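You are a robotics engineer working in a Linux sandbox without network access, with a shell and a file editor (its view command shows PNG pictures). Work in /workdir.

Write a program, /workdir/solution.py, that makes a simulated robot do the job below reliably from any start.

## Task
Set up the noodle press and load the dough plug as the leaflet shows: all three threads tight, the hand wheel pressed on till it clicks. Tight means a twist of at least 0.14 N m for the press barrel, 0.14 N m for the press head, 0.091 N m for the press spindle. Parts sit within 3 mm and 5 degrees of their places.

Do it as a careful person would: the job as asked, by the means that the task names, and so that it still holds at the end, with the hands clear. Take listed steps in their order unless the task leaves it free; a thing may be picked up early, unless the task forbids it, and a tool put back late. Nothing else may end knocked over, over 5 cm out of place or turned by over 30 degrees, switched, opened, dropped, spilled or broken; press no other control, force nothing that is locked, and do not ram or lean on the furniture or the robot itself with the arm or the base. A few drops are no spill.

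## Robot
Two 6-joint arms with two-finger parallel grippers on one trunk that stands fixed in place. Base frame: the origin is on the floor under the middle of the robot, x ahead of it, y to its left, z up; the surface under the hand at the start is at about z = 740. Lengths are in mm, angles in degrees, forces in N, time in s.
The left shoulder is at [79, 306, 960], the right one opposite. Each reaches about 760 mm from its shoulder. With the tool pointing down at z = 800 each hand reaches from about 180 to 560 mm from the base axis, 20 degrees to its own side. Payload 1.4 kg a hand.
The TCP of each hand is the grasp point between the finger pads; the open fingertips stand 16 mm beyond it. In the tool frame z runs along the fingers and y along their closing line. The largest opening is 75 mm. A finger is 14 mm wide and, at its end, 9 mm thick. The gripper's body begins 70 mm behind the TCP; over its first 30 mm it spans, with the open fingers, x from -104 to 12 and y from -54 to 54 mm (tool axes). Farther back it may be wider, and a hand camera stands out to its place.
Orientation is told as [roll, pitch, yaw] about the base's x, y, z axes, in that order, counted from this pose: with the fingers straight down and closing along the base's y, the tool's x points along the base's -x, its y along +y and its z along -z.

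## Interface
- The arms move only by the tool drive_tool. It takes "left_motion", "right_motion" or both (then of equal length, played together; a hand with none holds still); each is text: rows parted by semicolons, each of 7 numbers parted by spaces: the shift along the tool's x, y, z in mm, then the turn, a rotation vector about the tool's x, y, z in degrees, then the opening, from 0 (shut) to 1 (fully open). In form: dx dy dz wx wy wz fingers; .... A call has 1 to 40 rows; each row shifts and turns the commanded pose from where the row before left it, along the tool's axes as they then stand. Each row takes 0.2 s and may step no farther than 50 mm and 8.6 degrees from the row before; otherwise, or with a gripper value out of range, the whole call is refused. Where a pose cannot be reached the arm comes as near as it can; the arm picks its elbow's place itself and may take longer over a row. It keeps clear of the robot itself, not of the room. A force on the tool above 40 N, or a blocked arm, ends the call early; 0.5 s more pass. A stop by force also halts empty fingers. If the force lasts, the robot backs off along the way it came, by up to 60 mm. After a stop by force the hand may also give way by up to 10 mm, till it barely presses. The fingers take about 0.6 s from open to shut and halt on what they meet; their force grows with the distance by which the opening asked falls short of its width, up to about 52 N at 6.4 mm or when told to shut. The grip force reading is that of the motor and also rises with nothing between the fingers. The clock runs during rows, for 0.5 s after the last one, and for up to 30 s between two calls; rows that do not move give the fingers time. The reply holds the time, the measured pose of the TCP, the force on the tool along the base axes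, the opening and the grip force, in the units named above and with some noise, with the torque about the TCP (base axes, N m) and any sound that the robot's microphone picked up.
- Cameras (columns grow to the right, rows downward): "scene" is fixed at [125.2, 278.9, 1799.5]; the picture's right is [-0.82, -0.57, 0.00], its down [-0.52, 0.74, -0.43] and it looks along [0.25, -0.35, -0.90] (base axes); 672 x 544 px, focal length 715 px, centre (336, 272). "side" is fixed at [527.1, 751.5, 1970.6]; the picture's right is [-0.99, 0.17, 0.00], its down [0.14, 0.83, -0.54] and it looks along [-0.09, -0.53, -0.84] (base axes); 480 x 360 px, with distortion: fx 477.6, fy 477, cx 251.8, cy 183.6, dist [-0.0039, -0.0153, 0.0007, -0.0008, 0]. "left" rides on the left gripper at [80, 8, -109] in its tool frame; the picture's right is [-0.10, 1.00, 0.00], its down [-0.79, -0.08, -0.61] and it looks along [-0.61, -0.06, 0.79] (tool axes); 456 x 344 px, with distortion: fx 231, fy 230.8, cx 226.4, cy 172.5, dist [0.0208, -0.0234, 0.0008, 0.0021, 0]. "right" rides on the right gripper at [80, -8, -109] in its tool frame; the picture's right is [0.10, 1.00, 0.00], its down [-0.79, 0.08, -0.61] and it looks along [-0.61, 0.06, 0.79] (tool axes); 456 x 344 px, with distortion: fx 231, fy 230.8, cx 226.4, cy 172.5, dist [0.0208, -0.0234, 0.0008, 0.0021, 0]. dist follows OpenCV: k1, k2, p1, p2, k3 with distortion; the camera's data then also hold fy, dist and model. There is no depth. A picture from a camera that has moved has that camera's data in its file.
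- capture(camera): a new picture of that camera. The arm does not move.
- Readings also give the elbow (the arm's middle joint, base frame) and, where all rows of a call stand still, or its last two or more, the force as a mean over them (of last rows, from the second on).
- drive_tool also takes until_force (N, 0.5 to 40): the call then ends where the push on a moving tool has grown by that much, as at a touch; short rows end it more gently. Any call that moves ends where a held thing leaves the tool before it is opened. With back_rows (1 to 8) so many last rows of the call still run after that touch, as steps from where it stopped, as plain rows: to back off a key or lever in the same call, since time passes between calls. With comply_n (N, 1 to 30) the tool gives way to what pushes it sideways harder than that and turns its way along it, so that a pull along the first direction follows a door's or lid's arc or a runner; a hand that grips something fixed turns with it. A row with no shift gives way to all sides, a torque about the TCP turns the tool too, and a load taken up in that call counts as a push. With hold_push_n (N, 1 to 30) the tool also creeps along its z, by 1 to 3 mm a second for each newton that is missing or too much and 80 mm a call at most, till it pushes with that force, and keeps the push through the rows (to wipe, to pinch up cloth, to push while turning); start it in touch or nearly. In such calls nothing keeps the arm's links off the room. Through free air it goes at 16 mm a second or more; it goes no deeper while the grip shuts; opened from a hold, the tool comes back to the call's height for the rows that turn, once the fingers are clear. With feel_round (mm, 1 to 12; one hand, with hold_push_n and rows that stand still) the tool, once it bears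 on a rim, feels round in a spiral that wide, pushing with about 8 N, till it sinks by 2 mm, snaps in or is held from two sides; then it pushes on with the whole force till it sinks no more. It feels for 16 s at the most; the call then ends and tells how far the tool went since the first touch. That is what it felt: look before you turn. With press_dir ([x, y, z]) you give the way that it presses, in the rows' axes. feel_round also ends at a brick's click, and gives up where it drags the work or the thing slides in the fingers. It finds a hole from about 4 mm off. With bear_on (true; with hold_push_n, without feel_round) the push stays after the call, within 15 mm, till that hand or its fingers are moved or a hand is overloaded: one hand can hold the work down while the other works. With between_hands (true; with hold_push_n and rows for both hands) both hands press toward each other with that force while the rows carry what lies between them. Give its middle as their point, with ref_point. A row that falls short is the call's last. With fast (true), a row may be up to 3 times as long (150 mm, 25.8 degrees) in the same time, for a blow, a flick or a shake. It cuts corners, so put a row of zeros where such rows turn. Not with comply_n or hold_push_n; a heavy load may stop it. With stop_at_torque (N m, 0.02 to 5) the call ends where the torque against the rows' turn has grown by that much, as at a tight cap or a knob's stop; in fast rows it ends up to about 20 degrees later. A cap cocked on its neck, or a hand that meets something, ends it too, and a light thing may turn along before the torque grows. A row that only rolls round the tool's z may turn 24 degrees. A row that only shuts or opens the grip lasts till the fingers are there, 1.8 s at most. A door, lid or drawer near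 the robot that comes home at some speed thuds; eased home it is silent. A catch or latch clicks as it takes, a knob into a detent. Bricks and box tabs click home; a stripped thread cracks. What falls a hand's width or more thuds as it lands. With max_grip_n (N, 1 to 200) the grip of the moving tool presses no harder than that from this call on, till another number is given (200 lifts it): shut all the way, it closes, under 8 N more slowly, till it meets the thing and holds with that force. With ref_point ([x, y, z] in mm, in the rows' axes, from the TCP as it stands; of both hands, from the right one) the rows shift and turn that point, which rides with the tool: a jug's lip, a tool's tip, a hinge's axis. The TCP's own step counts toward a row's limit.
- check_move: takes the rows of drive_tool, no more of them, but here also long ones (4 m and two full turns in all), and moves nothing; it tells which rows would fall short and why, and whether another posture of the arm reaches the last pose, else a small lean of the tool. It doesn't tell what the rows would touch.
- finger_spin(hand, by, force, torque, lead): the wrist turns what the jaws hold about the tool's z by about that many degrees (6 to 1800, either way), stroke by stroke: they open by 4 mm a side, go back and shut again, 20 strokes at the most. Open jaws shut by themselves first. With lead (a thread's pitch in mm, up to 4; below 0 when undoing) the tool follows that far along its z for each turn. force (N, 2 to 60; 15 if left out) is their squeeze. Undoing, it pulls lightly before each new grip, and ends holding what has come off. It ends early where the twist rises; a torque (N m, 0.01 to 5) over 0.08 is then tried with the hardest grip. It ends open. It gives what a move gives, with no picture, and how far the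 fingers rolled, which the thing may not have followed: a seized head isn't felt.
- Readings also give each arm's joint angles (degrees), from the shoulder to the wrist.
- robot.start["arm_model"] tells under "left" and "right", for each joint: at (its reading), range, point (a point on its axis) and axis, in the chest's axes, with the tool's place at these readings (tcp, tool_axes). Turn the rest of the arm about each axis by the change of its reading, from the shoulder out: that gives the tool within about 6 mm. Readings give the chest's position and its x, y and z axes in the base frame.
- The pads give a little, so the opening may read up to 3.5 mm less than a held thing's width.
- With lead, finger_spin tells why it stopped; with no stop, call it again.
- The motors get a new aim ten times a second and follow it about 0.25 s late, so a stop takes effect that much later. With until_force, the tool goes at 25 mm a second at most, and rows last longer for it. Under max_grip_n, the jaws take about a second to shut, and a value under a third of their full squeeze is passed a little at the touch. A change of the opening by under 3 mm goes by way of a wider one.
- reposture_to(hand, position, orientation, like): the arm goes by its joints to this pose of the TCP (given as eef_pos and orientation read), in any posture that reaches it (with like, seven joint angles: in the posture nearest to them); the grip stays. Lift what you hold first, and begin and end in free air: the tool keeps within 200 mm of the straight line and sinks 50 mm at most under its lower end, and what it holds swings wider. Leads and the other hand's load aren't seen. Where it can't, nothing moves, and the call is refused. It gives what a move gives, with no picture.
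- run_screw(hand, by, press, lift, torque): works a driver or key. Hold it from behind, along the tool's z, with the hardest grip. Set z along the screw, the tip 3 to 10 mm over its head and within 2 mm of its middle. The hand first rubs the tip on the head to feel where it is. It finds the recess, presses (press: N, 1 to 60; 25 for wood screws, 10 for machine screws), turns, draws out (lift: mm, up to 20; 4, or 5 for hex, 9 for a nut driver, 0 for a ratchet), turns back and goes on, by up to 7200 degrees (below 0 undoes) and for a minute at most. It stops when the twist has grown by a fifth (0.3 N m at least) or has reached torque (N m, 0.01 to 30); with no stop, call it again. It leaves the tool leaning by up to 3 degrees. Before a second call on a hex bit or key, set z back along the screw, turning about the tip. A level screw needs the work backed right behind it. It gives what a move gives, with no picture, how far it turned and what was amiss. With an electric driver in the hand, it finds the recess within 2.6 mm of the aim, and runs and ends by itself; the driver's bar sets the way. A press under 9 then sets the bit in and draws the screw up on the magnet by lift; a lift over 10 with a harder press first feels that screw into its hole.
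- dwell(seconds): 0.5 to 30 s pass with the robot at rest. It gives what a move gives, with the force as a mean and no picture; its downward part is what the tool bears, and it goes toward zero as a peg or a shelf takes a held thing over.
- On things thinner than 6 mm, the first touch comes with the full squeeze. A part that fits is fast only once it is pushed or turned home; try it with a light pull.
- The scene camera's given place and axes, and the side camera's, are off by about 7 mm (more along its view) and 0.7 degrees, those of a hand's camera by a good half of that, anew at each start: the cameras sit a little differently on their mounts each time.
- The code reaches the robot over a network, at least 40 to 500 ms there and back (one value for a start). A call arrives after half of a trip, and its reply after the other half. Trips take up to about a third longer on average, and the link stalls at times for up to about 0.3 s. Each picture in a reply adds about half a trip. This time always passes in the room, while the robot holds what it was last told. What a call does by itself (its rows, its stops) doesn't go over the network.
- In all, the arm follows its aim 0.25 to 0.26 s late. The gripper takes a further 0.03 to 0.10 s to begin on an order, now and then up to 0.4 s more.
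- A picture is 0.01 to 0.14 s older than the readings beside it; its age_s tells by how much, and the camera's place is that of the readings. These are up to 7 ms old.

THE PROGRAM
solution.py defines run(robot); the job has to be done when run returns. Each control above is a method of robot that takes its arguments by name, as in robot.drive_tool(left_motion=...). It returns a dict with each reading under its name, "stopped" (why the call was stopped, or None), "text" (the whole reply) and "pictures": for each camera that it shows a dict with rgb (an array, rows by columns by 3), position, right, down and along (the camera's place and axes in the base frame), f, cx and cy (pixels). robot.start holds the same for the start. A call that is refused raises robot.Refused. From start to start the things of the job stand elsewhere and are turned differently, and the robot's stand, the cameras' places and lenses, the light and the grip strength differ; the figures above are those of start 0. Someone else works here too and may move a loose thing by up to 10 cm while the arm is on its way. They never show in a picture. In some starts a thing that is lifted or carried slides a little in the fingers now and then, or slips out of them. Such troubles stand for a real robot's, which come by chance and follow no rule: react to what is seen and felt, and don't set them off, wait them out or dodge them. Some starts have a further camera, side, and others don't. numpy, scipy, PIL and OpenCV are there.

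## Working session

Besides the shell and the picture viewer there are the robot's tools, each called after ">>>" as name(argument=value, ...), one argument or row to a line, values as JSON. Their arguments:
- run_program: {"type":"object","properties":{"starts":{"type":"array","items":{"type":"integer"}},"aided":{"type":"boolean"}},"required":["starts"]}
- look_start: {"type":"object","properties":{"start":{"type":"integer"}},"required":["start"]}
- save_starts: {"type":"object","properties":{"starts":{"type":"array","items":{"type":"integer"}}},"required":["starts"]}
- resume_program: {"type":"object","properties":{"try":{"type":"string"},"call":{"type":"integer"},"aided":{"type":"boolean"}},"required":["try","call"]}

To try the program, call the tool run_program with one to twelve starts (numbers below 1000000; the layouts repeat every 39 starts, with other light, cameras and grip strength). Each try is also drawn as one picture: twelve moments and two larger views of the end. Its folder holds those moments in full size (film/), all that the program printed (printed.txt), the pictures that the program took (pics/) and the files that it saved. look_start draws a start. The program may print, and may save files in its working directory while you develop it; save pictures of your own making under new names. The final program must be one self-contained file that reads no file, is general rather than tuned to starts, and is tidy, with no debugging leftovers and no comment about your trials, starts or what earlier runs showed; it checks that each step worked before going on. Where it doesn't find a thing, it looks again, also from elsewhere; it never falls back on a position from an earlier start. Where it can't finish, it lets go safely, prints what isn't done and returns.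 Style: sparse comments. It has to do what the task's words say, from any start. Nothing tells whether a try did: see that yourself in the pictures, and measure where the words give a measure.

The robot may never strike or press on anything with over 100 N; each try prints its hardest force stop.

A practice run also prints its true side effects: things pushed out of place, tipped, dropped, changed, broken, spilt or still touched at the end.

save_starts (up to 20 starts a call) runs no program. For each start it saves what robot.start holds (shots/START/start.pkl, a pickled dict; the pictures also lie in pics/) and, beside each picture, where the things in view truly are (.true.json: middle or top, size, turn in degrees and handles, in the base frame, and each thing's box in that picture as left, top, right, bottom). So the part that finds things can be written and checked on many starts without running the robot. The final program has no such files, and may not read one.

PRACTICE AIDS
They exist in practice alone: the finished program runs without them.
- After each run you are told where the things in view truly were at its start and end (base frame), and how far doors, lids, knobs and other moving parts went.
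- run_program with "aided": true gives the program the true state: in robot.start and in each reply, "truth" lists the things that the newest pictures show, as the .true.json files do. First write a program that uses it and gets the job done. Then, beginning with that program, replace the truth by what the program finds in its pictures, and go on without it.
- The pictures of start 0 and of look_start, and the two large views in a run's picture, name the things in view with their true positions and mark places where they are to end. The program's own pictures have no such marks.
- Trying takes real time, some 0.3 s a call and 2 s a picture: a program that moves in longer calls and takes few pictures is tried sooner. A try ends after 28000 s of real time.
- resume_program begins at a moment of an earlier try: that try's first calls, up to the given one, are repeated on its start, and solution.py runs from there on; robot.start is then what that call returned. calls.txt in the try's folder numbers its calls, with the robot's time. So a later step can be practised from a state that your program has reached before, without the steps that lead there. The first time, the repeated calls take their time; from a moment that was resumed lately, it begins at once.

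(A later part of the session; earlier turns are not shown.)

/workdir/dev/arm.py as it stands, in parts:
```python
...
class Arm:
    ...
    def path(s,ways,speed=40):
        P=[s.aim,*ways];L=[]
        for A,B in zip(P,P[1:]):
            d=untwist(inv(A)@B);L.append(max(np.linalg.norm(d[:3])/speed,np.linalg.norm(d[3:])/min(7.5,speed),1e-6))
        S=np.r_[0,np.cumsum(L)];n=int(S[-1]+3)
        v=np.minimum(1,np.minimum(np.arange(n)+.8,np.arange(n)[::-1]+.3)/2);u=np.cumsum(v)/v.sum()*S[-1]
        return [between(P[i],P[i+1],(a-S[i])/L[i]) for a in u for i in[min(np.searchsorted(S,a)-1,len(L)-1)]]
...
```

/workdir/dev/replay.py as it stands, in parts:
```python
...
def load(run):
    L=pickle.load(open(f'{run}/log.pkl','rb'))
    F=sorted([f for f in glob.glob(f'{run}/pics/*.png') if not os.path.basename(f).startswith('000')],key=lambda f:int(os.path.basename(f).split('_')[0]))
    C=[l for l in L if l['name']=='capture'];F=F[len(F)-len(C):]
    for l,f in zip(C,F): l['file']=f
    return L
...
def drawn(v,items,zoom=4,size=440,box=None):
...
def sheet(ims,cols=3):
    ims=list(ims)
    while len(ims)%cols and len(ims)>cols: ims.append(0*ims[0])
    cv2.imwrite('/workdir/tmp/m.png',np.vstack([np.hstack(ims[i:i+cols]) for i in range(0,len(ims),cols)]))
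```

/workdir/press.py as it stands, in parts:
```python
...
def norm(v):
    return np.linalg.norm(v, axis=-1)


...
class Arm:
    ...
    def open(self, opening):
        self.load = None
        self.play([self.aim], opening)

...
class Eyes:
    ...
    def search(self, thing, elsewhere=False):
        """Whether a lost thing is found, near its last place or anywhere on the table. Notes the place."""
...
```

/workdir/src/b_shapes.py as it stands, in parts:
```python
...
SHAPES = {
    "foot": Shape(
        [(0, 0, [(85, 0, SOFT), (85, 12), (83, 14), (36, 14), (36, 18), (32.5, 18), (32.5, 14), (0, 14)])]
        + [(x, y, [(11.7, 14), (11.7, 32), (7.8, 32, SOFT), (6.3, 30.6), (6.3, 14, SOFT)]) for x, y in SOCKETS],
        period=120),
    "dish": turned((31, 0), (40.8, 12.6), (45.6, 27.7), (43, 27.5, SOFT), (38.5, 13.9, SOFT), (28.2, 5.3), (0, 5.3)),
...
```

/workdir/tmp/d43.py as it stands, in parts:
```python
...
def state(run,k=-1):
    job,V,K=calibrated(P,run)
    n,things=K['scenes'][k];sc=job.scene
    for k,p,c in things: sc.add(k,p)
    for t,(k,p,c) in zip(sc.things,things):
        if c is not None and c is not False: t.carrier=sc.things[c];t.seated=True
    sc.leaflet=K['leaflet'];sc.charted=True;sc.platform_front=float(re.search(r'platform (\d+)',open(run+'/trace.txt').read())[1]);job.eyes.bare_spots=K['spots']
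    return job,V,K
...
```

```bash
cd /workdir; cat tmp/tr.sh; cat tmp/vv.py; cat tmp/d43.py; cat dev/replay.py | head -80; head -60 runs/052_start226/trace.txt | cut -c1-200
```

```text
#!/bin/bash
# tr.sh RUN FROM TO : condensed trace
awk -v a=$2 -v b=$3 '$1>=a && $1<=b && $1 ~ /^[0-9]+$/' runs/${1%_*}_start${1#*_}/trace.txt | grep -v "    play [0-9]*  F\|transfer TROUBLE\|put TROUBLE\|  shut \|feel_round r" | awk '{ $2=""; print }' | uniq | cut -c1-${4:-175}
import sys;sys.path[:0]=['/workdir','/workdir/dev']
from replay import *
ims=[]
for a in sys.argv[1:]:
    r,ns=a.split(':');L=load('runs/%s_start%s'%tuple(r.split('_')))
    for n in map(int,ns.split(',')):
        while 'file' not in L[n]: n-=1
        im=(255*(cv2.imread(L[n]['file'])/255)**.75).astype(np.uint8);cv2.putText(im,'%s:%d'%(r,n),(5,18),0,.55,(0,255,255),2);ims.append(im)
sheet(ims,3)
import sys,time;sys.path[:0]=['/workdir','/workdir/dev','/workdir/tmp']
import press as P,numpy as np,re
from replay import *
np.set_printoptions(suppress=True,precision=1,linewidth=200)
def state(run,k=-1):
    job,V,K=calibrated(P,run)
    n,things=K['scenes'][k];sc=job.scene
    for k,p,c in things: sc.add(k,p)
    for t,(k,p,c) in zip(sc.things,things):
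        if c is not None and c is not False: t.carrier=sc.things[c];t.seated=True
    sc.leaflet=K['leaflet'];sc.charted=True;sc.platform_front=float(re.search(r'platform (\d+)',open(run+'/trace.txt').read())[1]);job.eyes.bare_spots=K['spots']
    return job,V,K
if __name__=='__main__':
  job,V,K=state('runs/038_start43');sc=job.scene
  step=P.STEPS[4];thing=sc.all('barrel')[0];print(thing.place[:3,3],sc.platform_front)
  arm=job.arms[0]
  G=P.grasps(step,P.TILTS);options=P.turns(15)[:,None]@G
  tools=P.tool_on(thing,options)
  q=arm.solve_all(np.stack([tools,P.shift(z=38)@tools,tools@P.shift(z=-step.clearance-10)],-3))
  gap=sc.gauge(arm,step.width+15,thing);R=[]
  for i in range(24):
    for j in range(options.shape[1]):
        if P.is_within_limits(q[i,j,0],-3): R.append(([round(gap(x),1) for x in q[i,j]],i*15,round(P.angle_of(-G[j][2,2],G[j][0,2])),q[i,j,0],q[i,j,2]))
  for r in sorted(R,key=lambda r:-min(r[0][0],r[0][2]))[:10]: print(*r)
import pickle,glob,os,cv2,numpy as np
def load(run):
    L=pickle.load(open(f'{run}/log.pkl','rb'))
    F=sorted([f for f in glob.glob(f'{run}/pics/*.png') if not os.path.basename(f).startswith('000')],key=lambda f:int(os.path.basename(f).split('_')[0]))
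    C=[l for l in L if l['name']=='capture'];F=F[len(F)-len(C):]
    for l,f in zip(C,F): l['file']=f
    return L
def reply(l):
    r=dict(l['r'])
    if 'file' in l:
        c=l['k']['camera'];r['pictures']={c:{**r['pictures'][c],'rgb':cv2.imread(l['file'])[:,:,::-1].copy()}}
    return r
class End(Exception): pass
class Replay:
    class Refused(Exception): pass
    def __init__(s,run): s.L=load(run);s.start=s.L[0]['r'];s.i=0
    def __getattr__(s,name):
        def f(**k):
            s.i+=1
            if s.i>=len(s.L) or s.L[s.i]['name']!=name: raise End(s.i)
            return reply(s.L[s.i])
        return f
def views(P,run):
    """Job and all views of a logged run, without running the program."""
    R=Replay(run);job=P.Job(R);V=[]
    for i,l in enumerate(R.L):
        if 'left_eef_pos' in l['r']: job.link.latest=l['r']
        if 'file' in l:
            c=l['k']['camera'];a=[a for a in job.arms if a.name==c][0];v=P.View(a,reply(l)['pictures'][c]);v.truth=l['r'].get('truth');v.n=i;V.append(v)
    return job,V
def calibrated(P,run):
    """Job and views (by call number) with the calibration that the run found."""
    job,V=views(P,run);K=pickle.load(open(run+'/keep.pkl','rb'))
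    for a in job.arms:
        a.finger_mount,e,a.frame,a.table_colour=K['cal'][a.name];a.set_errors(e)
        if int(os.path.basename(run)[:3])<37: m=P.shift(350,50*a.side,800);a.stand=a.frame@m@P.twist(e[9:15])@P.inv(m)
    for v in V: v.mask_fingers()
    return job,{v.n:v for v in V},K
def drawn(v,items,zoom=4,size=440,box=None):
    im=cv2.resize((255*(v.rgb[:,:,::-1]/255)**.7).astype(np.uint8),None,fx=zoom,fy=zoom,interpolation=cv2.INTER_CUBIC);pts=[]
    for (shape,at),col in zip(items,[(0,0,255),(0,255,0),(255,0,0),(255,0,255),(0,255,255)]*9):
        px=v.outline(shape,at)[1];pts+=list(px)
        for u,w in px: cv2.circle(im,(int((u+.5)*zoom),int((w+.5)*zoom)),2,col,-1)
    if pts:
        c=(np.min(pts,0)+np.max(pts,0))/2;r=box or max(45,(np.max(pts,0)-np.min(pts,0)).max()/2+10);c=np.clip(c,r,None)
        im=im[int((c[1]-r)*zoom):int((c[1]+r)*zoom),int((c[0]-r)*zoom):int((c[0]+r)*zoom)]
    im=cv2.resize(im,None,fx=size/max(im.shape),fy=size/max(im.shape),interpolation=cv2.INTER_AREA)
    out=np.zeros((size,size,3),np.uint8);out[:im.shape[0],:im.shape[1]]=im[:size,:size];cv2.putText(out,str(v.n),(5,18),0,.6,(0,255,255),2);return out
def sheet(ims,cols=3):
    ims=list(ims)
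    while len(ims)%cols and len(ims)>cols: ims.append(0*ims[0])
    cv2.imwrite('/workdir/tmp/m.png',np.vstack([np.hstack(ims[i:i+cols]) for i in range(0,len(ims),cols)]))
  35   54.9   calibrate right n13 [8 3 2 3 2 6 2 9 2 5 3 2 4] [0.0 0.5 0.4 -0.6 0.9 0.5 0.2 0.0 0.5 -0.0 0.0 -2.5 0.0 -0.8 -0.0 -0.2 0.7 -0.2 -0.1 -0.1 -0.0]
  70  112.1   calibrate left n13 [3 7 6 23 7 2 4 6 4 1 1 10 7] [0.0 1.0 0.6 -0.3 1.2 2.6 0.1 -0.1 0.3 -0.0 -0.0 -1.1 -0.1 -1.3 -0.0 -0.0 -0.1 -1.0 -0.0 -0.1 -0.1]
 162  303.3   prepare cpu62 leaflet [642.0 -149.9 740.0] y-1 l0.0 platform 162
      foot [403.2 -166.6 740.0] y116 l0.0 true[403 -166 740] t0 err[0.2 -0.6 0.0]
      rack [549.7 47.0 740.0] y-103 l0.0 
      leg [565.7 119.6 746.0] y77 l0.0 true[563 121 746] t0 err[2.7 -1.4 0.0]
      leg [553.6 72.2 746.0] y77 l0.0 true[552 72 746] t0 err[1.6 0.2 0.0]
      leg [542.0 22.0 746.0] y77 l0.0 true[541 23 746] t0 err[1.0 -1.0 0.0]
      head [431.0 -401.7 740.0] y0 l0.0 true[431 -400 740] t0 err[-0.0 -1.7 0.0]
      piston [549.3 -244.1 740.0] y-0 l0.0 true[549 -243 740] t0 err[0.3 -1.1 0.0]
      die [539.6 -326.8 740.0] y-0 l0.0 true[540 -325 740] t0 err[-0.4 -1.8 0.0]
      cradle [418.6 171.1 740.0] y61 l0.0 true[416 172 740] t0 err[2.1 -1.2 0.0]
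      dish [357.5 -2.3 740.0] y-0 l0.0 true[357 0 740] t0 err[0.5 -2.3 0.0]
      saucer [362.4 -531.3 740.0] y-0 l0.0 
      barrel [495.2 -513.7 740.0] y0 l0.0 true[497 -512 740] t0 err[-1.8 -1.7 0.0]
      wheel [599.5 -434.9 740.0] y50 l0.0 true[600 -432 740] t0 err[-0.5 -2.9 0.0]
      plug [517.7 -611.4 740.0] y-0 l0.0 true[519 -609 740] t0 err[-1.3 -2.4 0.0]
 162  303.3 fit_part ======== dish cpu62
 164  316.3   track dish True q0.82/214 [357.3 1.2 739.8] y0 l0.3 true[357 0 740] t0 err[0.3 1.2 -0.2]
 164  316.3   track rack True q0.84/203 [549.1 49.4 740.6] y-103 l0.4 true[546 48 740] t0 err[3.1 1.4 0.6]
 169  323.9   track dish True q0.82/206 [358.3 1.5 740.1] y0 l0.6 true[357 0 740] t0 err[1.3 1.5 0.1]
 173  330.4   shut F[1 -2 1] Mz0.01 w3.6 z768.4
 173  330.4   take_hold left tilt22 q[58 60 64 60 109 12] left[0.1 -0.9 -0.4 0.3 0.2 -0.1]
 175  332.8   load q0.80/175 best0.81 of 81   d [2.6 -0.5 1.6 3.5 -1.5 -2.5] [360.4 4.2 771.9] y-2 l4.2 true[359 1 767] t5 err[1.4 3.2 4.9]
 175  332.8 put berth [403.2 -166.6 753.0] y116 l0.0
 178  340.8   load q0.83/185 best0.83 of 81   d [0.4 0.7 -0.5 0.4 -0.5 0.2] [401.4 -165.5 796.1] y-74 l0.4 true[401 -164 795] t1 err[0.4 -1.5 1.1]
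 178  340.8   track foot True q0.80/396 [403.3 -165.7 741.1] y116 l0.4 true[403 -166 740] t0 err[0.3 0.3 1.1]
 184  351.8   load q0.82/182 best0.83 of 81   d [-0.6 0.2 0.2 0.1 0.5 0.4] [403.6 -164.8 768.1] y-74 l0.7 true[401 -165 766] t2 err[2.6 0.2 2.1]
 184  351.8   track foot True q0.77/351 best0.77 of 8 [405.0 -164.1 741.8] y116 l0.3 true[403 -166 740] t0 err[2.0 1.9 1.8]
 184  351.8   line_up (170, None) tilt18 q[62 61 56 47 97 -58] bias[-0.3 -0.7 -0.1 -0.4 0.5 -0.1]
 189  364.4   feel_round r1.7 f2.5 F[-0 1 -0] Mz-0.03 w3.4 z784.1 true[403 -164 754] t1 err[0.1 0.6 0.1] 
 190  367.2   sink True off[-0.6 -0.3 0.2] F[2 -5 -0] Mz-0.03 w3.4 z784.6 true[403 -165 754] t1 err[1.1 0.5 0.7]
 193  371.2 check 
 194  371.2   check  q0.78/206 [1.2 -2.7 -0.4 0.3 -0.9 0.0] true[403 -165 754] t0 err[2.0 0.9 1.8]
 194  371.2 fit_part ======== leg cpu68
 197  381.7   track leg True q0.86/96 [540.1 21.9 745.4] y77 l0.1 true[541 23 746] t0 err[-0.9 -1.1 -0.6]
 197  381.7   track rack True q0.84/178 [547.2 48.3 737.7] y-103 l0.2 true[546 48 740] t0 err[1.2 0.3 -2.3]
 197  381.7   track cradle True q0.83/413 [416.0 170.8 739.8] y61 l0.1 true[416 172 740] t0 err[-0.5 -1.4 -0.2]
 203  391.0   track leg True q0.87/96 [540.1 22.4 745.0] y77 l0.1 true[541 23 746] t0 err[-0.9 -0.6 -1.0]
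 206  395.9   shut F[-0 -2 -0] Mz-0.01 w10.9 z809.2
 206  395.9   take_hold right tilt28 q[33 62 51 40 82 -13] left[-2.0 -0.8 -2.6 -0.0 0.0 0.1]
 208  398.3   load q0.88/77 best0.88 of 81   d [0.8 -1.6 0.5 -0.5 -0.4 0.1] [537.9 20.1 777.0] y77 l0.4 true[537 22 777] t1 err[0.9 -1.9 0.0]
 208  398.3 put berth [470.8 -169.0 755.8] y116 l0.0
 211  404.9   load q0.88/76 best0.89 of 81   d [0.6 -0.3 -0.2 0.0 0.0 0.0] [467.9 -170.8 809.4] y46 l1.1 true[468 -169 809] t2 err[-0.1 -1.8 0.4]
 211  404.9   track foot True q0.87/145 [402.0 -167.5 741.1] y115 l0.2 true[403 -166 740] t0 err[-1.0 -1.5 1.1]
 216  413.7   load q0.88/77 best0.88 of 81   d [-0.3 0.3 -0.2 0.0 0.0 -0.0] [467.1 -173.7 783.1] y46 l0.2 true[467 -173 783] t1 err[0.1 -0.7 0.1]
 216  413.7   track foot True q0.87/139 [401.6 -166.7 740.5] y116 l0.3 true[403 -166 740] t0 err[-1.4 -0.7 0.5]
 219  418.9   load q0.88/77 best0.89 of 81   d [0.0 0.0 0.1 0.2 0.2 -0.0] [467.3 -170.7 781.8] y46 l0.4 true[467 -169 782] t1 err[0.3 -1.7 -0.2]
 219  418.9   track foot True q0.88/143 [402.2 -167.6 740.1] y116 l0.6 true[403 -166 740] t0 err[-0.8 -1.6 0.1]
 219  418.9   line_up (290, None) tilt27 q[17 25 107 21 89 1] bias[0.3 0.1 -0.3 -0.4 0.3 0.3]
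 228  439.5   sink True off[0.4 0.2 -0.5] F[-0 0 1] Mz-0.01 w10.9 z817.8 true[469 -170 754] t0 err[-0.5 -1.5 -0.3]
 231  443.9 check 
 232  443.9   check  q0.84/101 [0.6 0.0 -1.4 0.4 0.5 -0.0] true[469 -170 754] t0 err[-0.9 -1.7 0.1]
 232  443.9 fit_part ======== leg cpu73
 235  451.9   track leg True q0.78/103 [547.5 71.9 746.8] y77 l0.5 true[552 72 746] t0 err[-4.5 -0.1 0.8]
 235  451.9   track rack True q0.83/244 [547.1 45.8 739.6] y-103 l0.5 true[546 48 740] t0 err[1.1 -2.2 -0.4]
 240  459.2   track leg True q0.80/103 [548.5 73.5 747.1] y77 l0.8 true[552 72 746] t0 err[-3.5 1.5 1.1]
 244  465.6   shut F[-2 0 -0] Mz-0.03 w10.8 z814.5
 244  465.6   take_hold left tilt35 q[26 45 84 16 96 9] left[1.2 0.2 -0.5 -0.4 -0.0 -0.0]
 246  468.0   load q0.83/82 best0.85 of 81  !! slid d [-0.3 -5.2 -1.6 1.7 0.3 0.1] [548.2 74.7 773.8] y77 l2.9 true[547 75 774] t2 err[1.2 -0.3 -0.2]
```

```bash
cd /workdir; tmp/tr.sh 052_230 115 175 220; python tmp/vv.py 052_230:124,126,129,131,137,145; cp tmp/m.png tmp/m1.png
```

```text
115  check
116  check q0.85/205 [0.0 0.3 -0.7 -0.3 -0.9 0.0] true[432 -15 754] t0 err[2.0 -0.9 0.8]
116  fit_part ======== leg cpu54
118  track leg True q0.83/95 [569.7 234.7 745.6] y81 l0.1 true[565 234 746] t0 err[4.7 0.7 -0.4]
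118  track rack True q0.82/240 [574.2 259.2 739.1] y-98 l0.3 true[568 259 740] t0 err[6.2 0.2 -0.9]
121  track leg True q0.84/96 [569.7 232.9 745.0] y81 l0.1 true[565 234 746] t0 err[4.7 -1.1 -1.0]
124  take_hold left tilt28 q[8 46 80 28 90 -3] left[1.0 0.5 1.0 -0.1 0.0 0.1]
126  load q0.83/84 best0.85 of 81 d [-0.4 -0.5 0.1 -0.0 0.2 0.1] [566.3 233.0 775.2] y81 l1.0 true[562 235 776] t1 err[4.3 -2.0 -0.8]
126  put berth [500.0 -14.8 754.8] y1 l0.0
129  load q0.68/83 best0.80 of 141 !! slid d [0.6 -63.7 51.5 -67.6 -0.2 0.0] [549.5 -52.2 861.6] y51 l67.2 true[497 -10 811] t0 err[52.5 -42.2 50.6]
129  track foot True q0.84/195 [434.6 -17.1 739.8] y0 l0.2 true[434 -16 740] t0 err[0.6 -1.1 -0.2]
131  load q0.77/63 best0.82 of 81 !! slid d [-0.3 -1.1 2.7 0.6 0.3 -0.1] [501.6 -14.9 811.2] y170 l0.5 true[494 -47 842] t66 err[7.6 32.1 -30.8]
131  track foot True q0.80/330 [435.8 -15.9 741.7] y1 l0.6 true[434 -16 740] t0 err[1.8 0.1 1.7]
137  load q0.80/62 best0.83 of 81 !! slid d [0.5 0.8 2.3 0.6 -0.3 0.2] [500.8 -15.1 786.2] y171 l0.6 true[495 -46 814] t66 err[5.8 30.9 -27.8]
137  track foot True q0.79/318 [435.8 -16.2 742.1] y1 l0.8 true[434 -16 740] t0 err[1.8 -0.2 2.1]
137  line_up (170, None) tilt39 q[22 60 58 53 53 105] bias[-0.2 -0.9 0.4 -0.2 -0.7 -0.3]
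145  sink True off[-3.0 3.5 -9.4] F[-1 1 -1] Mz0.02 w10.6 z810.9 true[493 -42 773] t64 err[4.4 32.2 -26.0]
148  check
149  check q0.68/96 [1.8 -2.4 -1.0 -0.4 -0.7 -0.0] true[517 -77 737] t78 err[-15.3 62.0 19.1]
149  fit_part ======== leg cpu62
151  track leg True q0.78/96 [575.4 283.9 745.3] y81 l0.1 true[572 284 746] t0 err[3.4 -0.1 -0.7]
151  track rack True q0.80/243 [574.0 259.0 738.5] y-98 l0.4 true[568 259 740] t0 err[6.0 -0.0 -1.5]
156  track leg True q0.77/96 [575.6 283.5 745.5] y81 l0.2 true[572 284 746] t0 err[3.6 -0.5 -0.5]
160  take_hold left tilt20 q[2 55 63 45 94 6] left[2.0 -0.5 -1.9 -0.2 0.3 -0.1]
162  load q0.79/83 best0.82 of 81 !! slid d [0.2 -3.1 -3.1 0.8 0.4 0.1] [574.1 284.0 772.4] y81 l1.9 true[567 284 775] t1 err[7.1 0.0 -2.6]
162  put berth [403.8 -73.9 756.1] y1 l0.0
165  load q0.77/81 best0.77 of 81 d [0.2 0.9 -0.1 0.1 -0.2 -0.1] [404.1 -72.7 811.9] y31 l0.5 true[402 -71 814] t0 err[2.1 -1.7 -2.1]
165  track foot True q0.82/239 [434.0 -16.5 740.7] y0 l0.6 true[434 -16 740] t0 err[-0.0 -0.5 0.7]
169  load q0.80/83 best0.82 of 81 d [-0.1 0.6 0.2 0.1 0.1 0.0] [401.2 -73.2 782.1] y30 l0.5 true[399 -73 784] t0 err[2.2 -0.2 -1.9]
169  track foot True q0.79/205 [434.9 -15.1 740.3] y0 l0.5 true[434 -16 740] t0 err[0.9 0.9 0.3]
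169  line_up (30, None) tilt21 q[47 49 64 49 91 0] bias[-0.0 -0.4 0.1 -0.0 -0.1 -0.3]
```

View /workdir/tmp/m1.png

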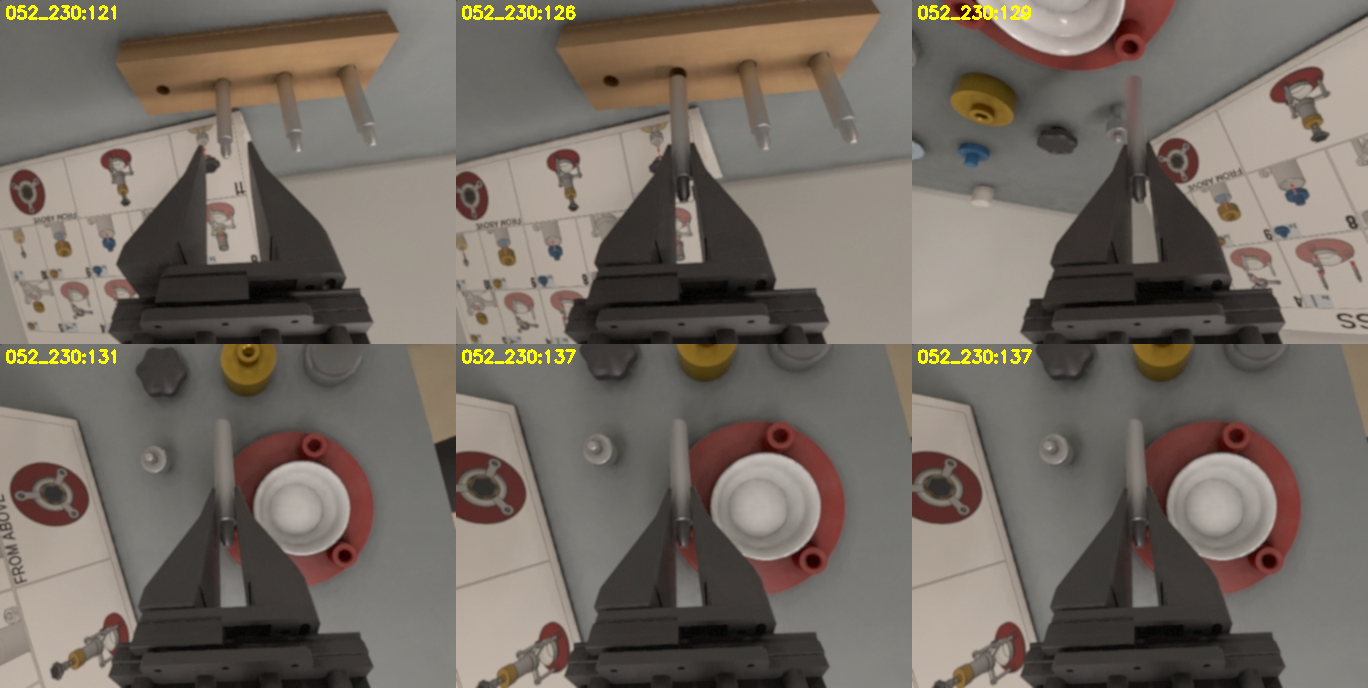

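```bash
cd /workdir; cat src/c_vision.py | sed -n 1,150p; cat dev/trace.py dev/wraps.py 2>/dev/null | head -120
```

```text
# Vision

FINGER_CORNERS = np.array([
    [[-43.8, 2.1, -30.1], [-8.75, 0.2, 10.45], [4.55, 0.8, 16.35], [7.4, 2.6, 12.8], [8.15, 7.05, -15.05],
     [7.6, 22.95, -51.55], [3.95, 25.65, -69.25]],
    [[-53.8, 1.85, -42.25], [-6.9, -0.85, 11.9], [4.7, 0.05, 16.0], [7.8, 1.35, 12.2], [8.05, 5.95, -14.6],
     [8.25, 23.2, -56.2], [6.65, 24.55, -64.75]]])
PALM_CORNERS = np.array([[9, -57, -67], [9, 57, -67]])


class Fingers:
    """The outline of the fingers in their hand's picture, in the tool frame."""

    def __init__(self, side, width):
        self.corners = (FINGER_CORNERS + [0, width / 2, 0]) * [[[1, side, 1]], [[1, -side, 1]]]
        self.rows = np.array([[*point, *unit(b - a)] for finger in self.corners
                              for a, b, count in zip(finger, finger[1:], (22, 7, 2, 10, 30, 12))
                              for point in a + (b - a) * np.linspace(0.1, 0.9, count)[:, None]])

    def edges(self, _eye):
        return self.rows[:, :3], self.rows[:, 3:]

    def hides(self, points, _eye):
        return np.zeros(len(points), bool)


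@dataclass
class Fit:
    """A shape's pose in the camera frame, how sure it is, and how much of the outline was met."""
    pose: np.ndarray
    information: np.ndarray
    quality: float = 0.0
    count: int = 0

    def merit(self):
        return self.quality * min(1, self.count / 30)

    def weight(self, *spreads):
        """Its information, given that the camera's own pose is no surer than this."""
        return self.information @ np.linalg.inv(np.eye(6) + np.diag(spreads) ** 2 @ self.information)


def camera_pose(picture):
    u, _, vt = np.linalg.svd(np.c_[picture["right"], picture["down"], picture["along"]])
    return pose(u @ vt, picture["position"])


def certainty(*spreads):
    return np.diag(1 / np.array(spreads, float) ** 2)


def hinged(information, joint):
    """Information about a pose, from that about a frame in which it stands at joint."""
    axes = joint[:3, :3]
    carried = np.block([[axes, np.radians(np.cross(joint[:3, 3], axes.T).T)], [0 * axes, axes]])
    return carried.T @ information @ carried


def edge_map(image):
    """The edges of an image as complex numbers of twice their angle, at most 1 strong."""
    slope = (cv2.Sobel(image, -1, 1, 0) + 1j * cv2.Sobel(image, -1, 0, 1)) / 8
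    edge = (slope * slope).sum(2)
    return edge / (abs(edge) + 3 * np.sqrt(abs(edge)) + 6)


class View:
    """One picture of a hand camera."""

    def __init__(self, arm, picture):
        self.arm, self.rgb = arm, picture["rgb"]
        self.joints = inverse(arm.side, camera_pose(picture) @ inv(arm.given_mount))
        self.fingers = Fingers(arm.side, arm.width())
        self.focal = np.array([picture["f"], picture.get("fy", picture["f"])])
        self.centre = np.array([picture["cx"], picture["cy"]])
        self.distortion = np.array(picture.get("dist", np.zeros(5)), float)
        self.size = np.array(self.rgb.shape[1::-1])
        self.image = cv2.GaussianBlur(np.sqrt(self.rgb.astype(np.float32) + 8) * 20, (0, 0), 0.6)
        self.mask_fingers()

    @property
    def pose(self):
        return self.arm.camera(self.joints)

    def mask_fingers(self):
        mask = np.zeros(self.rgb.shape[:2], np.uint8)
        for corners in (*self.fingers.corners, PALM_CORNERS):
            top = self.project(apply(inv(self.arm.mount), corners))
            outline = np.vstack([top, [[top[-1, 0], len(mask)], [top[0, 0], len(mask)]]])
            cv2.fillPoly(mask, [np.round(outline).astype(np.int32)], 1)
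        self.mask = cv2.dilate(mask, np.ones((5, 5), np.uint8))

    def project(self, points):
        p = points[..., :2] / np.maximum(points[..., 2:], 1)
        r = np.minimum((p * p).sum(-1, keepdims=True), 2.5)
        k1, k2, p1, p2, k3 = self.distortion[:5]
        p = p * (1 + r * (k1 + r * (k2 + r * k3))) + 2 * p[..., :1] * p[..., 1:] * [p1, p2] + (r + 2 * p * p) * [p2, p1]
        return p * self.focal + self.centre

    def outline(self, shape, at, others=()):
        """The visible edge points of a shape at a pose in the camera frame, their pixels and normals."""
        eye = inv(at)[:3, 3]
        points, tangents = shape.edges(eye)
        seen = apply(at, points)
        pixels = self.project(seen)
        shown = ((pixels > 3) & (pixels < self.size - 4)).all(1) & (seen[:, 2] > 20)
        if shape is not self.fingers:
            u, v = np.round(pixels[shown]).astype(int).T
            shown[shown] = (self.mask[v, u] == 0) | (apply(self.arm.mount, seen[shown])[:, 0] > 11)
        shown[shown] = ~shape.hides(points[shown], eye)
        for other, place in others:
            back = inv(place)
            shown[shown] = ~other.hides(apply(back, seen[shown]), back[:3, 3], 1.5)
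        along = self.project(seen[shown] + 0.1 * tangents[shown] @ at[:3, :3].T) - pixels[shown]
        return points[shown], pixels[shown], unit(along)[:, ::-1] * [1, -1]

    def crossings(self, pixels, normals, reach):
        """Offsets and strengths of the picture's edges along the normals."""
        steps = np.arange(-reach - 1, reach + 1.1, 0.5)
        line, along = pixels[:, None] + steps[:, None] * normals[:, None], normals[:, None, ::-1] * [1, -1]
        colours = sum(cv2.remap(self.image, np.float32(line + k * along), None, cv2.INTER_CUBIC,
                                borderMode=cv2.BORDER_REPLICATE) for k in (-1.2, 0, 1.2)) / 3
        change = norm(colours[:, 2:] - colours[:, :-2])
        before, here, after = change[:, :-2], change[:, 1:-1], change[:, 2:]
        peak = (here > before) & (here >= after)
        offsets = steps[2:-2] + 0.25 * peak * (before - after) / np.where(peak, before - 2 * here + after, -1)
        return offsets, peak * here ** 2 / (here ** 2 + 25) * np.sqrt(here / (here + 20))

    def fit(self, shape, expected, prior, others=(), start=None, widest=3):
        """Moves a shape's outline onto the edges of the picture, from so many pixels away."""
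        at = expected if start is None else start
        for width in (width for width in (7, 5, 4, 3, 2, 1.3, 0.9, 0.7) if width <= widest):
            points, pixels, normals = self.outline(shape, at, others)
            if len(points) < 8:
                return Fit(expected, np.zeros((6, 6)))
            offsets, strengths = self.crossings(pixels, normals, int(2.5 * width + 1.5))
            seen = apply(at, points)
            slopes = np.stack([((self.project(seen + 0.1 * axis) - pixels) * normals).sum(1) * 10
                               for axis in at[:3, :3].T], 1)
            jacobian = np.c_[slopes, np.radians(np.cross(points, slopes))]
            pull, step = prior @ untwist(inv(expected) @ at), np.zeros(6)
            for _ in range(5):
                likely = strengths * np.exp(-0.5 * ((offsets - (jacobian @ step)[:, None]) / width) ** 2)
                total = likely.sum(1) + 1e-12
                met = total / (total + 0.08)
                weighted = jacobian.T * met / max(width, 1) ** 2
                information = weighted @ jacobian
                step = np.linalg.solve(information + prior, weighted @ ((likely * offsets).sum(1) / total) - pull)
            at = at @ twist(step)
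        return Fit(at, information, met.mean(), len(points))


_TF = open('trace.txt', 'w', buffering=1)
_NAMES = {'foot': 'press foot', 'dish': 'noodle dish', 'leg': 'press leg', 'cradle': 'press cradle', 'die': 'noodle die', 'plug': 'dough plug', 'piston': 'piston', 'barrel': 'press barrel', 'head': 'press head', 'spindle': 'press spindle', 'wheel': 'hand wheel', 'rack': 'pin rack', 'saucer': 'dough saucer'}
def _f(v, n=1): return '[' + ' '.join('%.*f' % (n, x) for x in np.ravel(v)) + ']'
def TR(*a):
    L = KEEP['robot'].log
    t = next(l['r']['t'] for l in reversed(L) if 't' in l['r'])
    print('%4d %6.1f' % (len(L) - 1, t), *a, file=_TF)
def _tru(thing, place=None):
    place = thing.place if place is None else place
    T = KEEP['robot'].log[-1]['r'].get('truth') or []
    T = [t for t in T if t['name'] == _NAMES[thing.kind]]
    if not T: return ''
    t = min(T, key=lambda t: norm(np.array(t['centre'][:2]) - place[:2, 3]))
    W = shift(*t['centre'][:2], t['foot_top_z'][0]) @ rz(t['yaw'])
    if thing.kind == 'cradle': W = W @ shift(0, -16.5)
    return 'true%s t%s err%s' % (_f(W[:3, 3], 0), t['tilt'], _f(place[:3, 3] - W[:3, 3]))
def _pl(p): return '%s y%.0f l%.1f' % (_f(p[:3, 3]), heading(p), lean(p))
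def _wrap(cls, name, before=None, after=None):
    old = getattr(cls, name, None)
    if old is None: return
    def f(*a, **k):
        if before:
            try: TR(name, before(*a, **k))
            except Exception as e: TR(name, 'trace?', repr(e))
        try: r = old(*a, **k)
        except Trouble as e:
            TR(name, 'TROUBLE', e); raise
        if after:
            try: s = after(r, *a, **k)
            except Exception as e: s = 'trace? ' + repr(e)
            if s is not None: TR('  ' + name, s)
        return r
    setattr(cls, name, f)
def _arm(a): return 'F%s Mz%.2f w%.1f z%.1f' % (_f(a.read('contact_force'), 0), a.read('torque')[2], a.read('grip_width'), a.tool()[2, 3])
_fit0 = Eyes.fit
_M = []; _V = []
def _fit(s, view, thing, *a, **k):
    r = _fit0(s, view, thing, *a, **k); _M.append(r)
    KEEP.setdefault('fits', []).append((view.n, thing.kind, inv(view.pose) @ a[0], r.pose, r.quality, r.count, [(o.kind, inv(view.pose) @ o.place) for o in s.scene.things if o is not thing and apart(o.place, a[0]) < 200], a[1] if len(a) > 1 else None))
    return r
_look0 = Arm.look
def _look(a):
    v = _look0(a); v.n = len(KEEP['robot'].log) - 1; _V[:] = [v]; return v
Arm.look = _look
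Eyes.fit = _fit
def _ms():
    s = 'q%.2f/%d' % (_M[0].quality, _M[0].count) if _M else ''
    if len(_M) > 1: s += ' best%.2f of %d' % (max(f.merit() for f in _M), len(_M))
    _M.clear(); return s
def _prep(r, e):
    KEEP['cal'] = {a.name: (a.finger_mount, a.errors, a.frame, a.table_colour) for a in e.arms}
    KEEP['things'] = [(t.kind, t.place) for t in e.scene.things]; KEEP['leaflet'] = e.scene.leaflet; KEEP['spots'] = e.bare_spots
    return 'cpu%.0f leaflet %s platform %.0f\n' % (time.process_time(), _pl(e.scene.leaflet), e.scene.platform_front) + '\n'.join('      %s %s %s' % (t.kind, _pl(t.place), _tru(t)) for t in e.scene.things)
def _snap(j):
    KEEP.setdefault('scenes', []).append((len(KEEP['robot'].log) - 1, [(t.kind, t.place, t.carrier and j.scene.things.index(t.carrier)) for t in j.scene.things]))
_wrap(Eyes, 'prepare', None, _prep)
_wrap(Arm, 'calibrate', None, lambda r, a, S, p: '%s n%d %s %s' % (a.name, len(S), _f(r[1], 0), _f(a.errors)))
_wrap(Eyes, 'track', None, lambda r, e, v, t, *a: '%s %s %s %s %s' % (t.kind, r, _ms(), _pl(t.place), _tru(t)))
_wrap(Eyes, 'search', lambda e, t, **k: '!! %s cpu%.0f' % (t.kind, time.process_time()), lambda r, e, t, **k: '!! %s %s %s cpu%.0f' % (r, _pl(t.place), _tru(t), time.process_time()))
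_wrap(Eyes, 'suspects', None, lambda *a: KEEP['fits'].__delitem__(slice(-len(_M), None)) if _M and len(_M) < len(KEEP['fits']) and 0 else None)
_wrap(Eyes, 'examine', None, lambda r, e, t, *a: '%s %.2f %s cpu%.0f' % (_ms(), r[0], None if r[1] is None else _pl(r[1]), time.process_time()))
_wrap(Eyes, 'look_for', lambda e, a, t: '!! ' + t.kind)
_wrap(Job, 'fit_part', lambda j, s, t, *a: (_snap(j), '======== ' + s.kind + ' cpu%.0f' % time.process_time())[1])
_wrap(Job, 'transfer'); _wrap(Job, 'withdraw', lambda j: 'END %d left' % len(j.to_do()))
_wrap(Job, 'recover', lambda j, s, t, k: '!! %s %s' % (t.kind, _tru(t)))
_wrap(Job, 'put', lambda j, a, s, b: '%s %s' % ('berth' if b.guide and b.guide.kind != 'rack' else '!! halt ' + type(s).__name__ + ' w%.0f' % s.width, _pl(b.place)))
_wrap(Job, 'take_hold', None, lambda a, j, s, t, b: '%s tilt%.0f q%s left%s' % (a.name, lean(a.tool() @ ry(180)), _f(a.joints(), 0), _f(untwist(inv(a.tool()) @ a.tool(a.aim)))))
_wrap(Job, 'close_in', None, lambda r, *a: None if r else '!! False')
_old_il = Job.inspect_load
def _il(j, v, s):
    _M.clear(); h0 = v.arm.hold; f0 = v.arm.first_hold; k0 = len(KEEP.get('fits', [])); r = _old_il(j, v, s); t = v.arm.load; del KEEP['fits'][k0 + 1:]
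    TR('  load', _ms(), '' if r else '!! poor', '' if f0 is v.arm.first_hold else '!! slid', 'd', _f(untwist(inv(h0) @ v.arm.hold)), _pl(t.place), _tru(t)); return r
Job.inspect_load = _il
_wrap(Job, 'line_up', None, lambda r, j, a, *k: '%s tilt%.0f q%s bias%s' % (r, lean(a.tool() @ ry(180)), _f(a.joints(), 0), _f(a.bias)))
_wrap(Job, 'sink', None, lambda r, j, a, tool, e, *k: '%s off%s %s %s' % (r or '!! False', _f((a.tool() - tool)[:3, 3]), _arm(a), _tru(a.load, a.tool() @ a.hold)))
_wrap(Job, 'snap', None, lambda r, j, a, *k: '%s %s' % (r or '!! False', _tru(a.load)))
_wrap(Arm, 'feel_round', None, lambda r, a, tool, rad, f: None if rad == 1 and f < 5 else 'r%.1f f%.1f %s %s %s' % (rad, f, _arm(a), _tru(a.load, a.tool() @ a.hold), a.link.heard))
_wrap(Thread, 'tighten', None, lambda r, t: '%s %.0f %s' % (r or '!! False', t.thing.screwed_in, _tru(t.thing)))
def _chk(r, j, a, s, t, k):
    v = _V[-1]; f = _M[-1]; n = len(_M); _M.clear()
    return '%s q%.2f/%d %s %s' % ('!! %d fits' % n if n > 1 else '', f.quality, f.count, _f(untwist(inv(t.place) @ v.pose @ f.pose)), _tru(t))
_wrap(Job, 'check', lambda *a: _M.clear() or '', _chk)
_wrap(Arm, 'shut', None, lambda r, a, f: _arm(a))
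_old_play = Arm.play
def _play(a, rows, opening=None, **k):
    r = _old_play(a, rows, opening, **k)
    if r or 'stop_at_torque' in k or len(rows) <= 3 and a.load and a.load.kind in ('barrel', 'head', 'spindle') and abs(a.read('torque')[2]) > .12:
        TR('    play', len(rows), ('!! ' if r and 'torque' not in r else '') + (r or '').split(';')[0][-50:], _arm(a), 'q5 %.0f' % a.joints()[5], 'lag%s' % _f(a.aim - a.joints()), _tru(a.load, a.tool() @ a.hold) if a.load else '')
    return r
Arm.play = _play
_wrap(Arm, 'touch', None, lambda r, a, tool, m: '%.1f off%s %s' % (r, _f((a.tool() - tool)[:2, 3]), _tru(a.load, a.tool() @ a.hold)))
_wrap(Job, 'seek', None, lambda r, *a: r or '!! False')
_wrap(Arm, 'restate', lambda a: '!! bias')
```

```bash
cd /workdir; cat > tmp/w1.py <<'E'
import sys;sys.path[:0]=['/workdir','/workdir/dev','/workdir/tmp']
from d43 import *
job,V,K=state('runs/052_start230',1)
F={}
for f in K['fits']:
    if f[1]=='leg' and f[0] in (126,129,131,137,149): F.setdefault(f[0],[]).append(f)
arm=job.arms[1];S=P.SHAPES['leg'];ims=[]
for n in (126,129,131,137,149):
    f=F[n][0];print(n,f[4],f[5],(arm.mount@f[3]).round(2)[:3].ravel())
    ims.append(drawn(V[n],[(S,f[3])],box=85))
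v=V[129];ims.append(drawn(v,[(S,F[131][0][2])],box=85))
sheet(ims,3)
E
python tmp/w1.py; sed -n 1,137p src/b_shapes.py | grep -n "leg" ; grep -n "PAD" src/*.py | head; grep -n "leg" src/g_plan.py
```

```text
126 0.827419088329306 84 [ 0.   0.9 -0.5 28.5  1.  -0.   0.  -0.3  0.  -0.5 -0.9 62.6]
129 0.6786873190126946 83 [ 0.   0.9 -0.5 27.7  1.  -0.   0.  -0.4  0.  -0.5 -0.9 63. ]
131 0.7706044332644166 63 [  0.    0.8   0.6 -52.    1.   -0.   -0.    0.7   0.    0.6  -0.8  47.1]
137 0.7998755191122665 62 [ -0.    0.8   0.6 -51.7   1.    0.    0.    0.1   0.    0.6  -0.8  43.5]
149 0.6832864794160328 96 [ -0.    0.8   0.6 -42.3   1.    0.    0.   -3.6   0.    0.6  -0.8  87.1]
101:RACK_HOLES = np.array([[-75, 0], [-25, 0], [25, 0], [75, 0]])  # the last one is too narrow for a leg
108:    "leg": turned((0, 0), (6, 0), (6, 76), (4.4, 76, SOFT), (4.4, 83, SOFT), (2, 89), (0, 89)),
src/g_plan.py:87:PAD = shift(z=9)  # the middle of the fingers' touch, in the tool frame
src/g_plan.py:121:        return np.array([shift(0, 40.5 * side, 20) @ rx(-22 * side) @ hand(0, tilt) @ inv(PAD)
src/g_plan.py:130:                                                           @ rz(30 * (step.kind == "wheel")) @ hand(0, tilt) @ inv(PAD)]
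src/g_plan.py:220:                     @ hand(0, tilt) @ inv(PAD) for tilt in TILTS]
src/h_job.py:184:        tool, joint = arm.tool(view.joints), inv(PAD) @ arm.first_hold
src/h_job.py:195:                swung = tool @ PAD @ shift(x, 0, z) @ ry(angle) @ joint
73:    Step("leg", "foot", 32, 14, 14, 50, 12, 30, slack=6),
212:    levels = (19, 42, 65) if step.kind == "leg" else (shape.height / 2, widest[3:].mean())
240:    """Berths in which a thing can wait at this tilt. A leg stands only in the rack."""
241:    if thing.kind == "leg" and not tilt:
245:                if all(leg is thing or apart(leg.place, hole.place) > 20 for leg in scene.all("leg"))]
257:        goal = Berth(on_table(halt.place)) if later.fallen and step.kind != "leg" else berth
```

View /workdir/tmp/m.png

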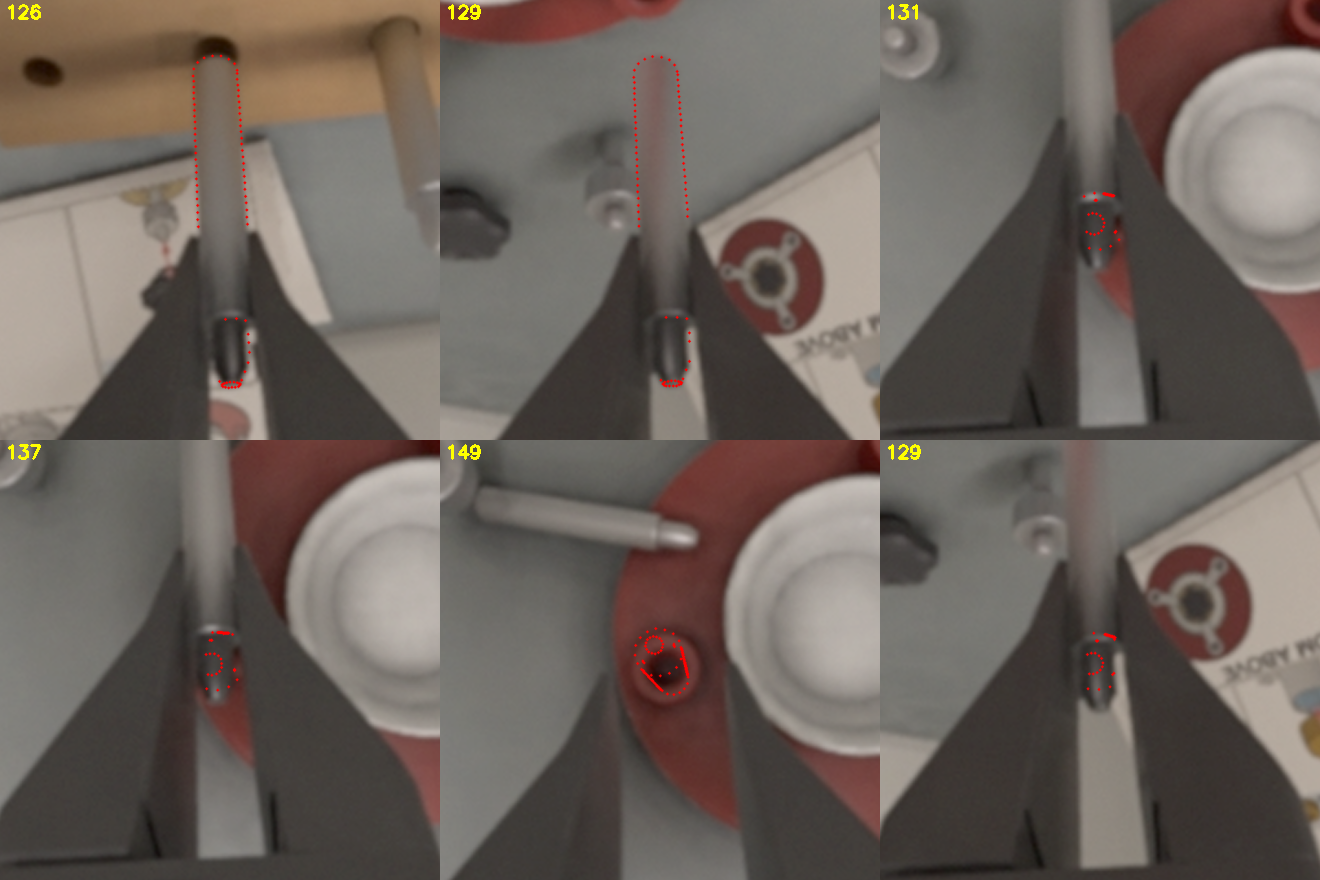

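```bash
cd /workdir; cat > tmp/w2.py <<'E'
import glob,re,numpy as np
for f in sorted(glob.glob('runs/0[3-5]*/trace.txt')):
    kind=None
    for l in open(f):
        m=re.search(r'======== (\w+)',l)
        if m: kind=m[1]
        m=re.search(r'^\s*(\d+).*load (q\S+) best(\S+) of (\d+).*slid d \[([^\]]*)\] .* l(\S+) (true.*)?',l)
        if m:
            d=np.array(m[5].split(),float)
            if np.linalg.norm(d[3:5])>18: print(f[5:-10],m[1],kind,m[2],m[3],m[4],d.round(0),'l',m[6],m[7])
E
python tmp/w2.py
```

```text
035_start25 335 die q0.87/62 0.90 81 [  1.  -2.   1. -16. -16.  -0.] l 22.6 true[393 -227 886] t1 err[-8.5 5.6 -0.0]
035_start25 337 die q0.84/43 0.87 81 [-1.  2. -0. 16. 16. -0.] l 21.2 true[396 -229 875] t22 err[-14.3 8.1 7.5]
035_start33 248 die q0.83/45 0.88 81 [-1.  1. -2. 14. 14. -0.] l 18.8 true[377 -15 867] t13 err[-17.2 14.3 3.3]
037_start37 843 wheel q0.62/99 0.79 81 [  7.   5.  12.  15. -22.   1.] l 22.9 true[358 -117 758] t53 err[4.1 1.8 31.4]
038_start35 130 leg q0.58/101 0.80 141 [  0. -65.  51. -64.  -0.   0.] l 63.8 true[500 -12 825] t2 err[50.9 -40.1 36.1]
038_start35 137 leg q0.64/70 0.87 141 [-0. 59. 40. 62.  1. -0.] l 61.6 true[499 -33 816] t63 err[-4.8 -40.7 6.7]
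038_start41 322 cradle q0.42/452 0.65 141 [ 2.  6. -6. 19. -5. -3.] l 20.6 true[429 -34 845] t21 err[-7.3 1.7 28.4]
039_start41 206 leg q0.58/81 0.82 141 [-50. -29.  31. -31.  53.   0.] l 60.9 true[481 180 756] t2 err[34.9 -34.4 49.1]
052_start226 249 leg q0.65/81 0.79 141 [ -0. -55.  68. -77.   0.   0.] l 76.2 true[365 -218 811] t1 err[32.5 -47.1 66.4]
052_start226 400 leg q0.54/61 0.73 141 [-37.   2.   2.   1.  21.   5.] l 94.6 true[315 46 765] t76 err[26.1 -90.4 26.2]
052_start226 403 leg q0.24/50 0.71 141 [ 25.  -2.   0.  -1. -19.  -4.] l 55.2 true[313 50 751] t55 err[33.3 -75.7 -17.9]
052_start230 129 leg q0.68/83 0.80 141 [  1. -64.  52. -68.  -0.   0.] l 67.2 true[497 -10 811] t0 err[52.5 -42.2 50.6]
```

```bash
cd /workdir; tmp/tr.sh 052_226 720 1000 200 | head -50; python - <<'E'
import sys;sys.path[:0]=['/workdir','/workdir/dev','/workdir/tmp']
from d43 import *
L=load('runs/052_start226')
for t in L[0]['r']['truth']: print(t['name'],t['centre'])
E
```

```text
720  tighten True 731 true[403 -165 906] t0 err[0.2 -1.2 26.7]
723  check
724  check q0.88/207 [-0.9 -0.4 -0.4 -0.3 -0.0 0.0] true[403 -165 906] t0 err[1.0 -1.7 0.2]
724  search !! spindle cpu325
735  examine q0.54/75 best0.80 of 494 0.67 [404.7 -215.9 773.1] y-6 l99.3 cpu342
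747  examine q0.70/104 best0.81 of 426 0.63 [369.3 -154.1 761.4] y79 l77.7 cpu363
759  examine q0.00/0 best0.80 of 432 0.63 [356.4 -149.6 763.0] y77 l79.9 cpu385
771  examine q0.83/23 best0.87 of 262 0.54 [526.0 -60.5 773.5] y87 l78.0 cpu400
784  examine q0.60/120 best0.78 of 446 0.60 [323.8 396.1 773.3] y148 l123.6 cpu414
796  examine q0.58/119 best0.82 of 444 0.71 [736.4 121.2 739.9] y-0 l0.2 cpu428
804  examine q0.62/38 best0.74 of 161 0.41 [682.2 -363.9 748.9] y12 l81.6 cpu437
812  examine q0.45/114 best0.75 of 158 0.43 [758.2 -358.9 743.3] y-10 l67.7 cpu445
824  examine q0.56/63 best0.76 of 203 0.39 [542.2 107.2 784.0] y-93 l99.0 cpu459
833  examine q0.65/105 best0.81 of 305 0.60 [592.0 591.1 751.5] y79 l85.8 cpu473
844  examine q0.59/114 best0.71 of 446 0.56 [321.1 395.6 774.8] y147 l126.8 cpu487
857  examine q0.41/62 best0.82 of 507 0.66 [376.2 -217.0 770.9] y-163 l97.2 cpu507
869  examine q0.63/116 best0.72 of 398 0.58 [644.1 -93.0 747.8] y-87 l79.8 cpu521
880  examine q0.72/118 best0.81 of 428 0.71 [737.3 122.0 739.9] y0 l1.3 cpu534
891  examine q0.53/112 best0.86 of 290 0.63 [715.0 647.6 759.7] y100 l96.7 cpu548
903  examine q0.00/0 best0.80 of 310 0.43 [518.1 29.1 788.5] y86 l101.8 cpu565
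915  examine q0.70/113 best0.81 of 218 0.54 [648.8 -255.6 744.8] y109 l74.8 cpu576
927  examine q0.00/0 best0.77 of 197 0.24 [548.4 -66.1 745.2] y-137 l75.3 cpu590
938  examine q0.79/14 best0.79 of 219 0.50 [149.6 271.2 746.2] y98 l77.6 cpu600
950  examine q0.32/115 best0.89 of 273 0.57 [530.5 372.6 767.2] y-111 l110.8 cpu611
962  examine q0.52/120 best0.79 of 251 0.53 [427.0 368.6 762.4] y-151 l104.2 cpu623
974  examine q0.00/0 best0.84 of 215 0.48 [762.0 121.1 758.4] y14 l97.4 cpu632
985  examine q0.00/0 best0.76 of 357 0.64 [356.0 597.3 751.5] y-180 l89.5 cpu647
993  examine q0.65/114 best0.77 of 343 0.64 [352.3 587.9 761.1] y-77 l101.4 cpu659
press foot [403.0, -166.0, 756.0]
noodle dish [357.0, 0.0, 754.0]
press leg [563.0, 121.0, 790.0]
press leg [552.0, 72.0, 790.0]
press leg [541.0, 23.0, 790.0]
press cradle [400.0, 172.0, 748.0]
noodle die [540.0, -325.0, 749.0]
dough plug [519.0, -609.0, 760.0]
piston [549.0, -243.0, 755.0]
press barrel [497.0, -512.0, 778.0]
press head [431.0, -400.0, 757.0]
press spindle [734.0, 124.0, 767.0]
hand wheel [600.0, -432.0, 753.0]
chilli paste pot [344.0, 405.0, 753.0]
pot cap [434.0, 405.0, 745.0]
steamed leaf parcel [339.0, 533.0, 753.0]
```

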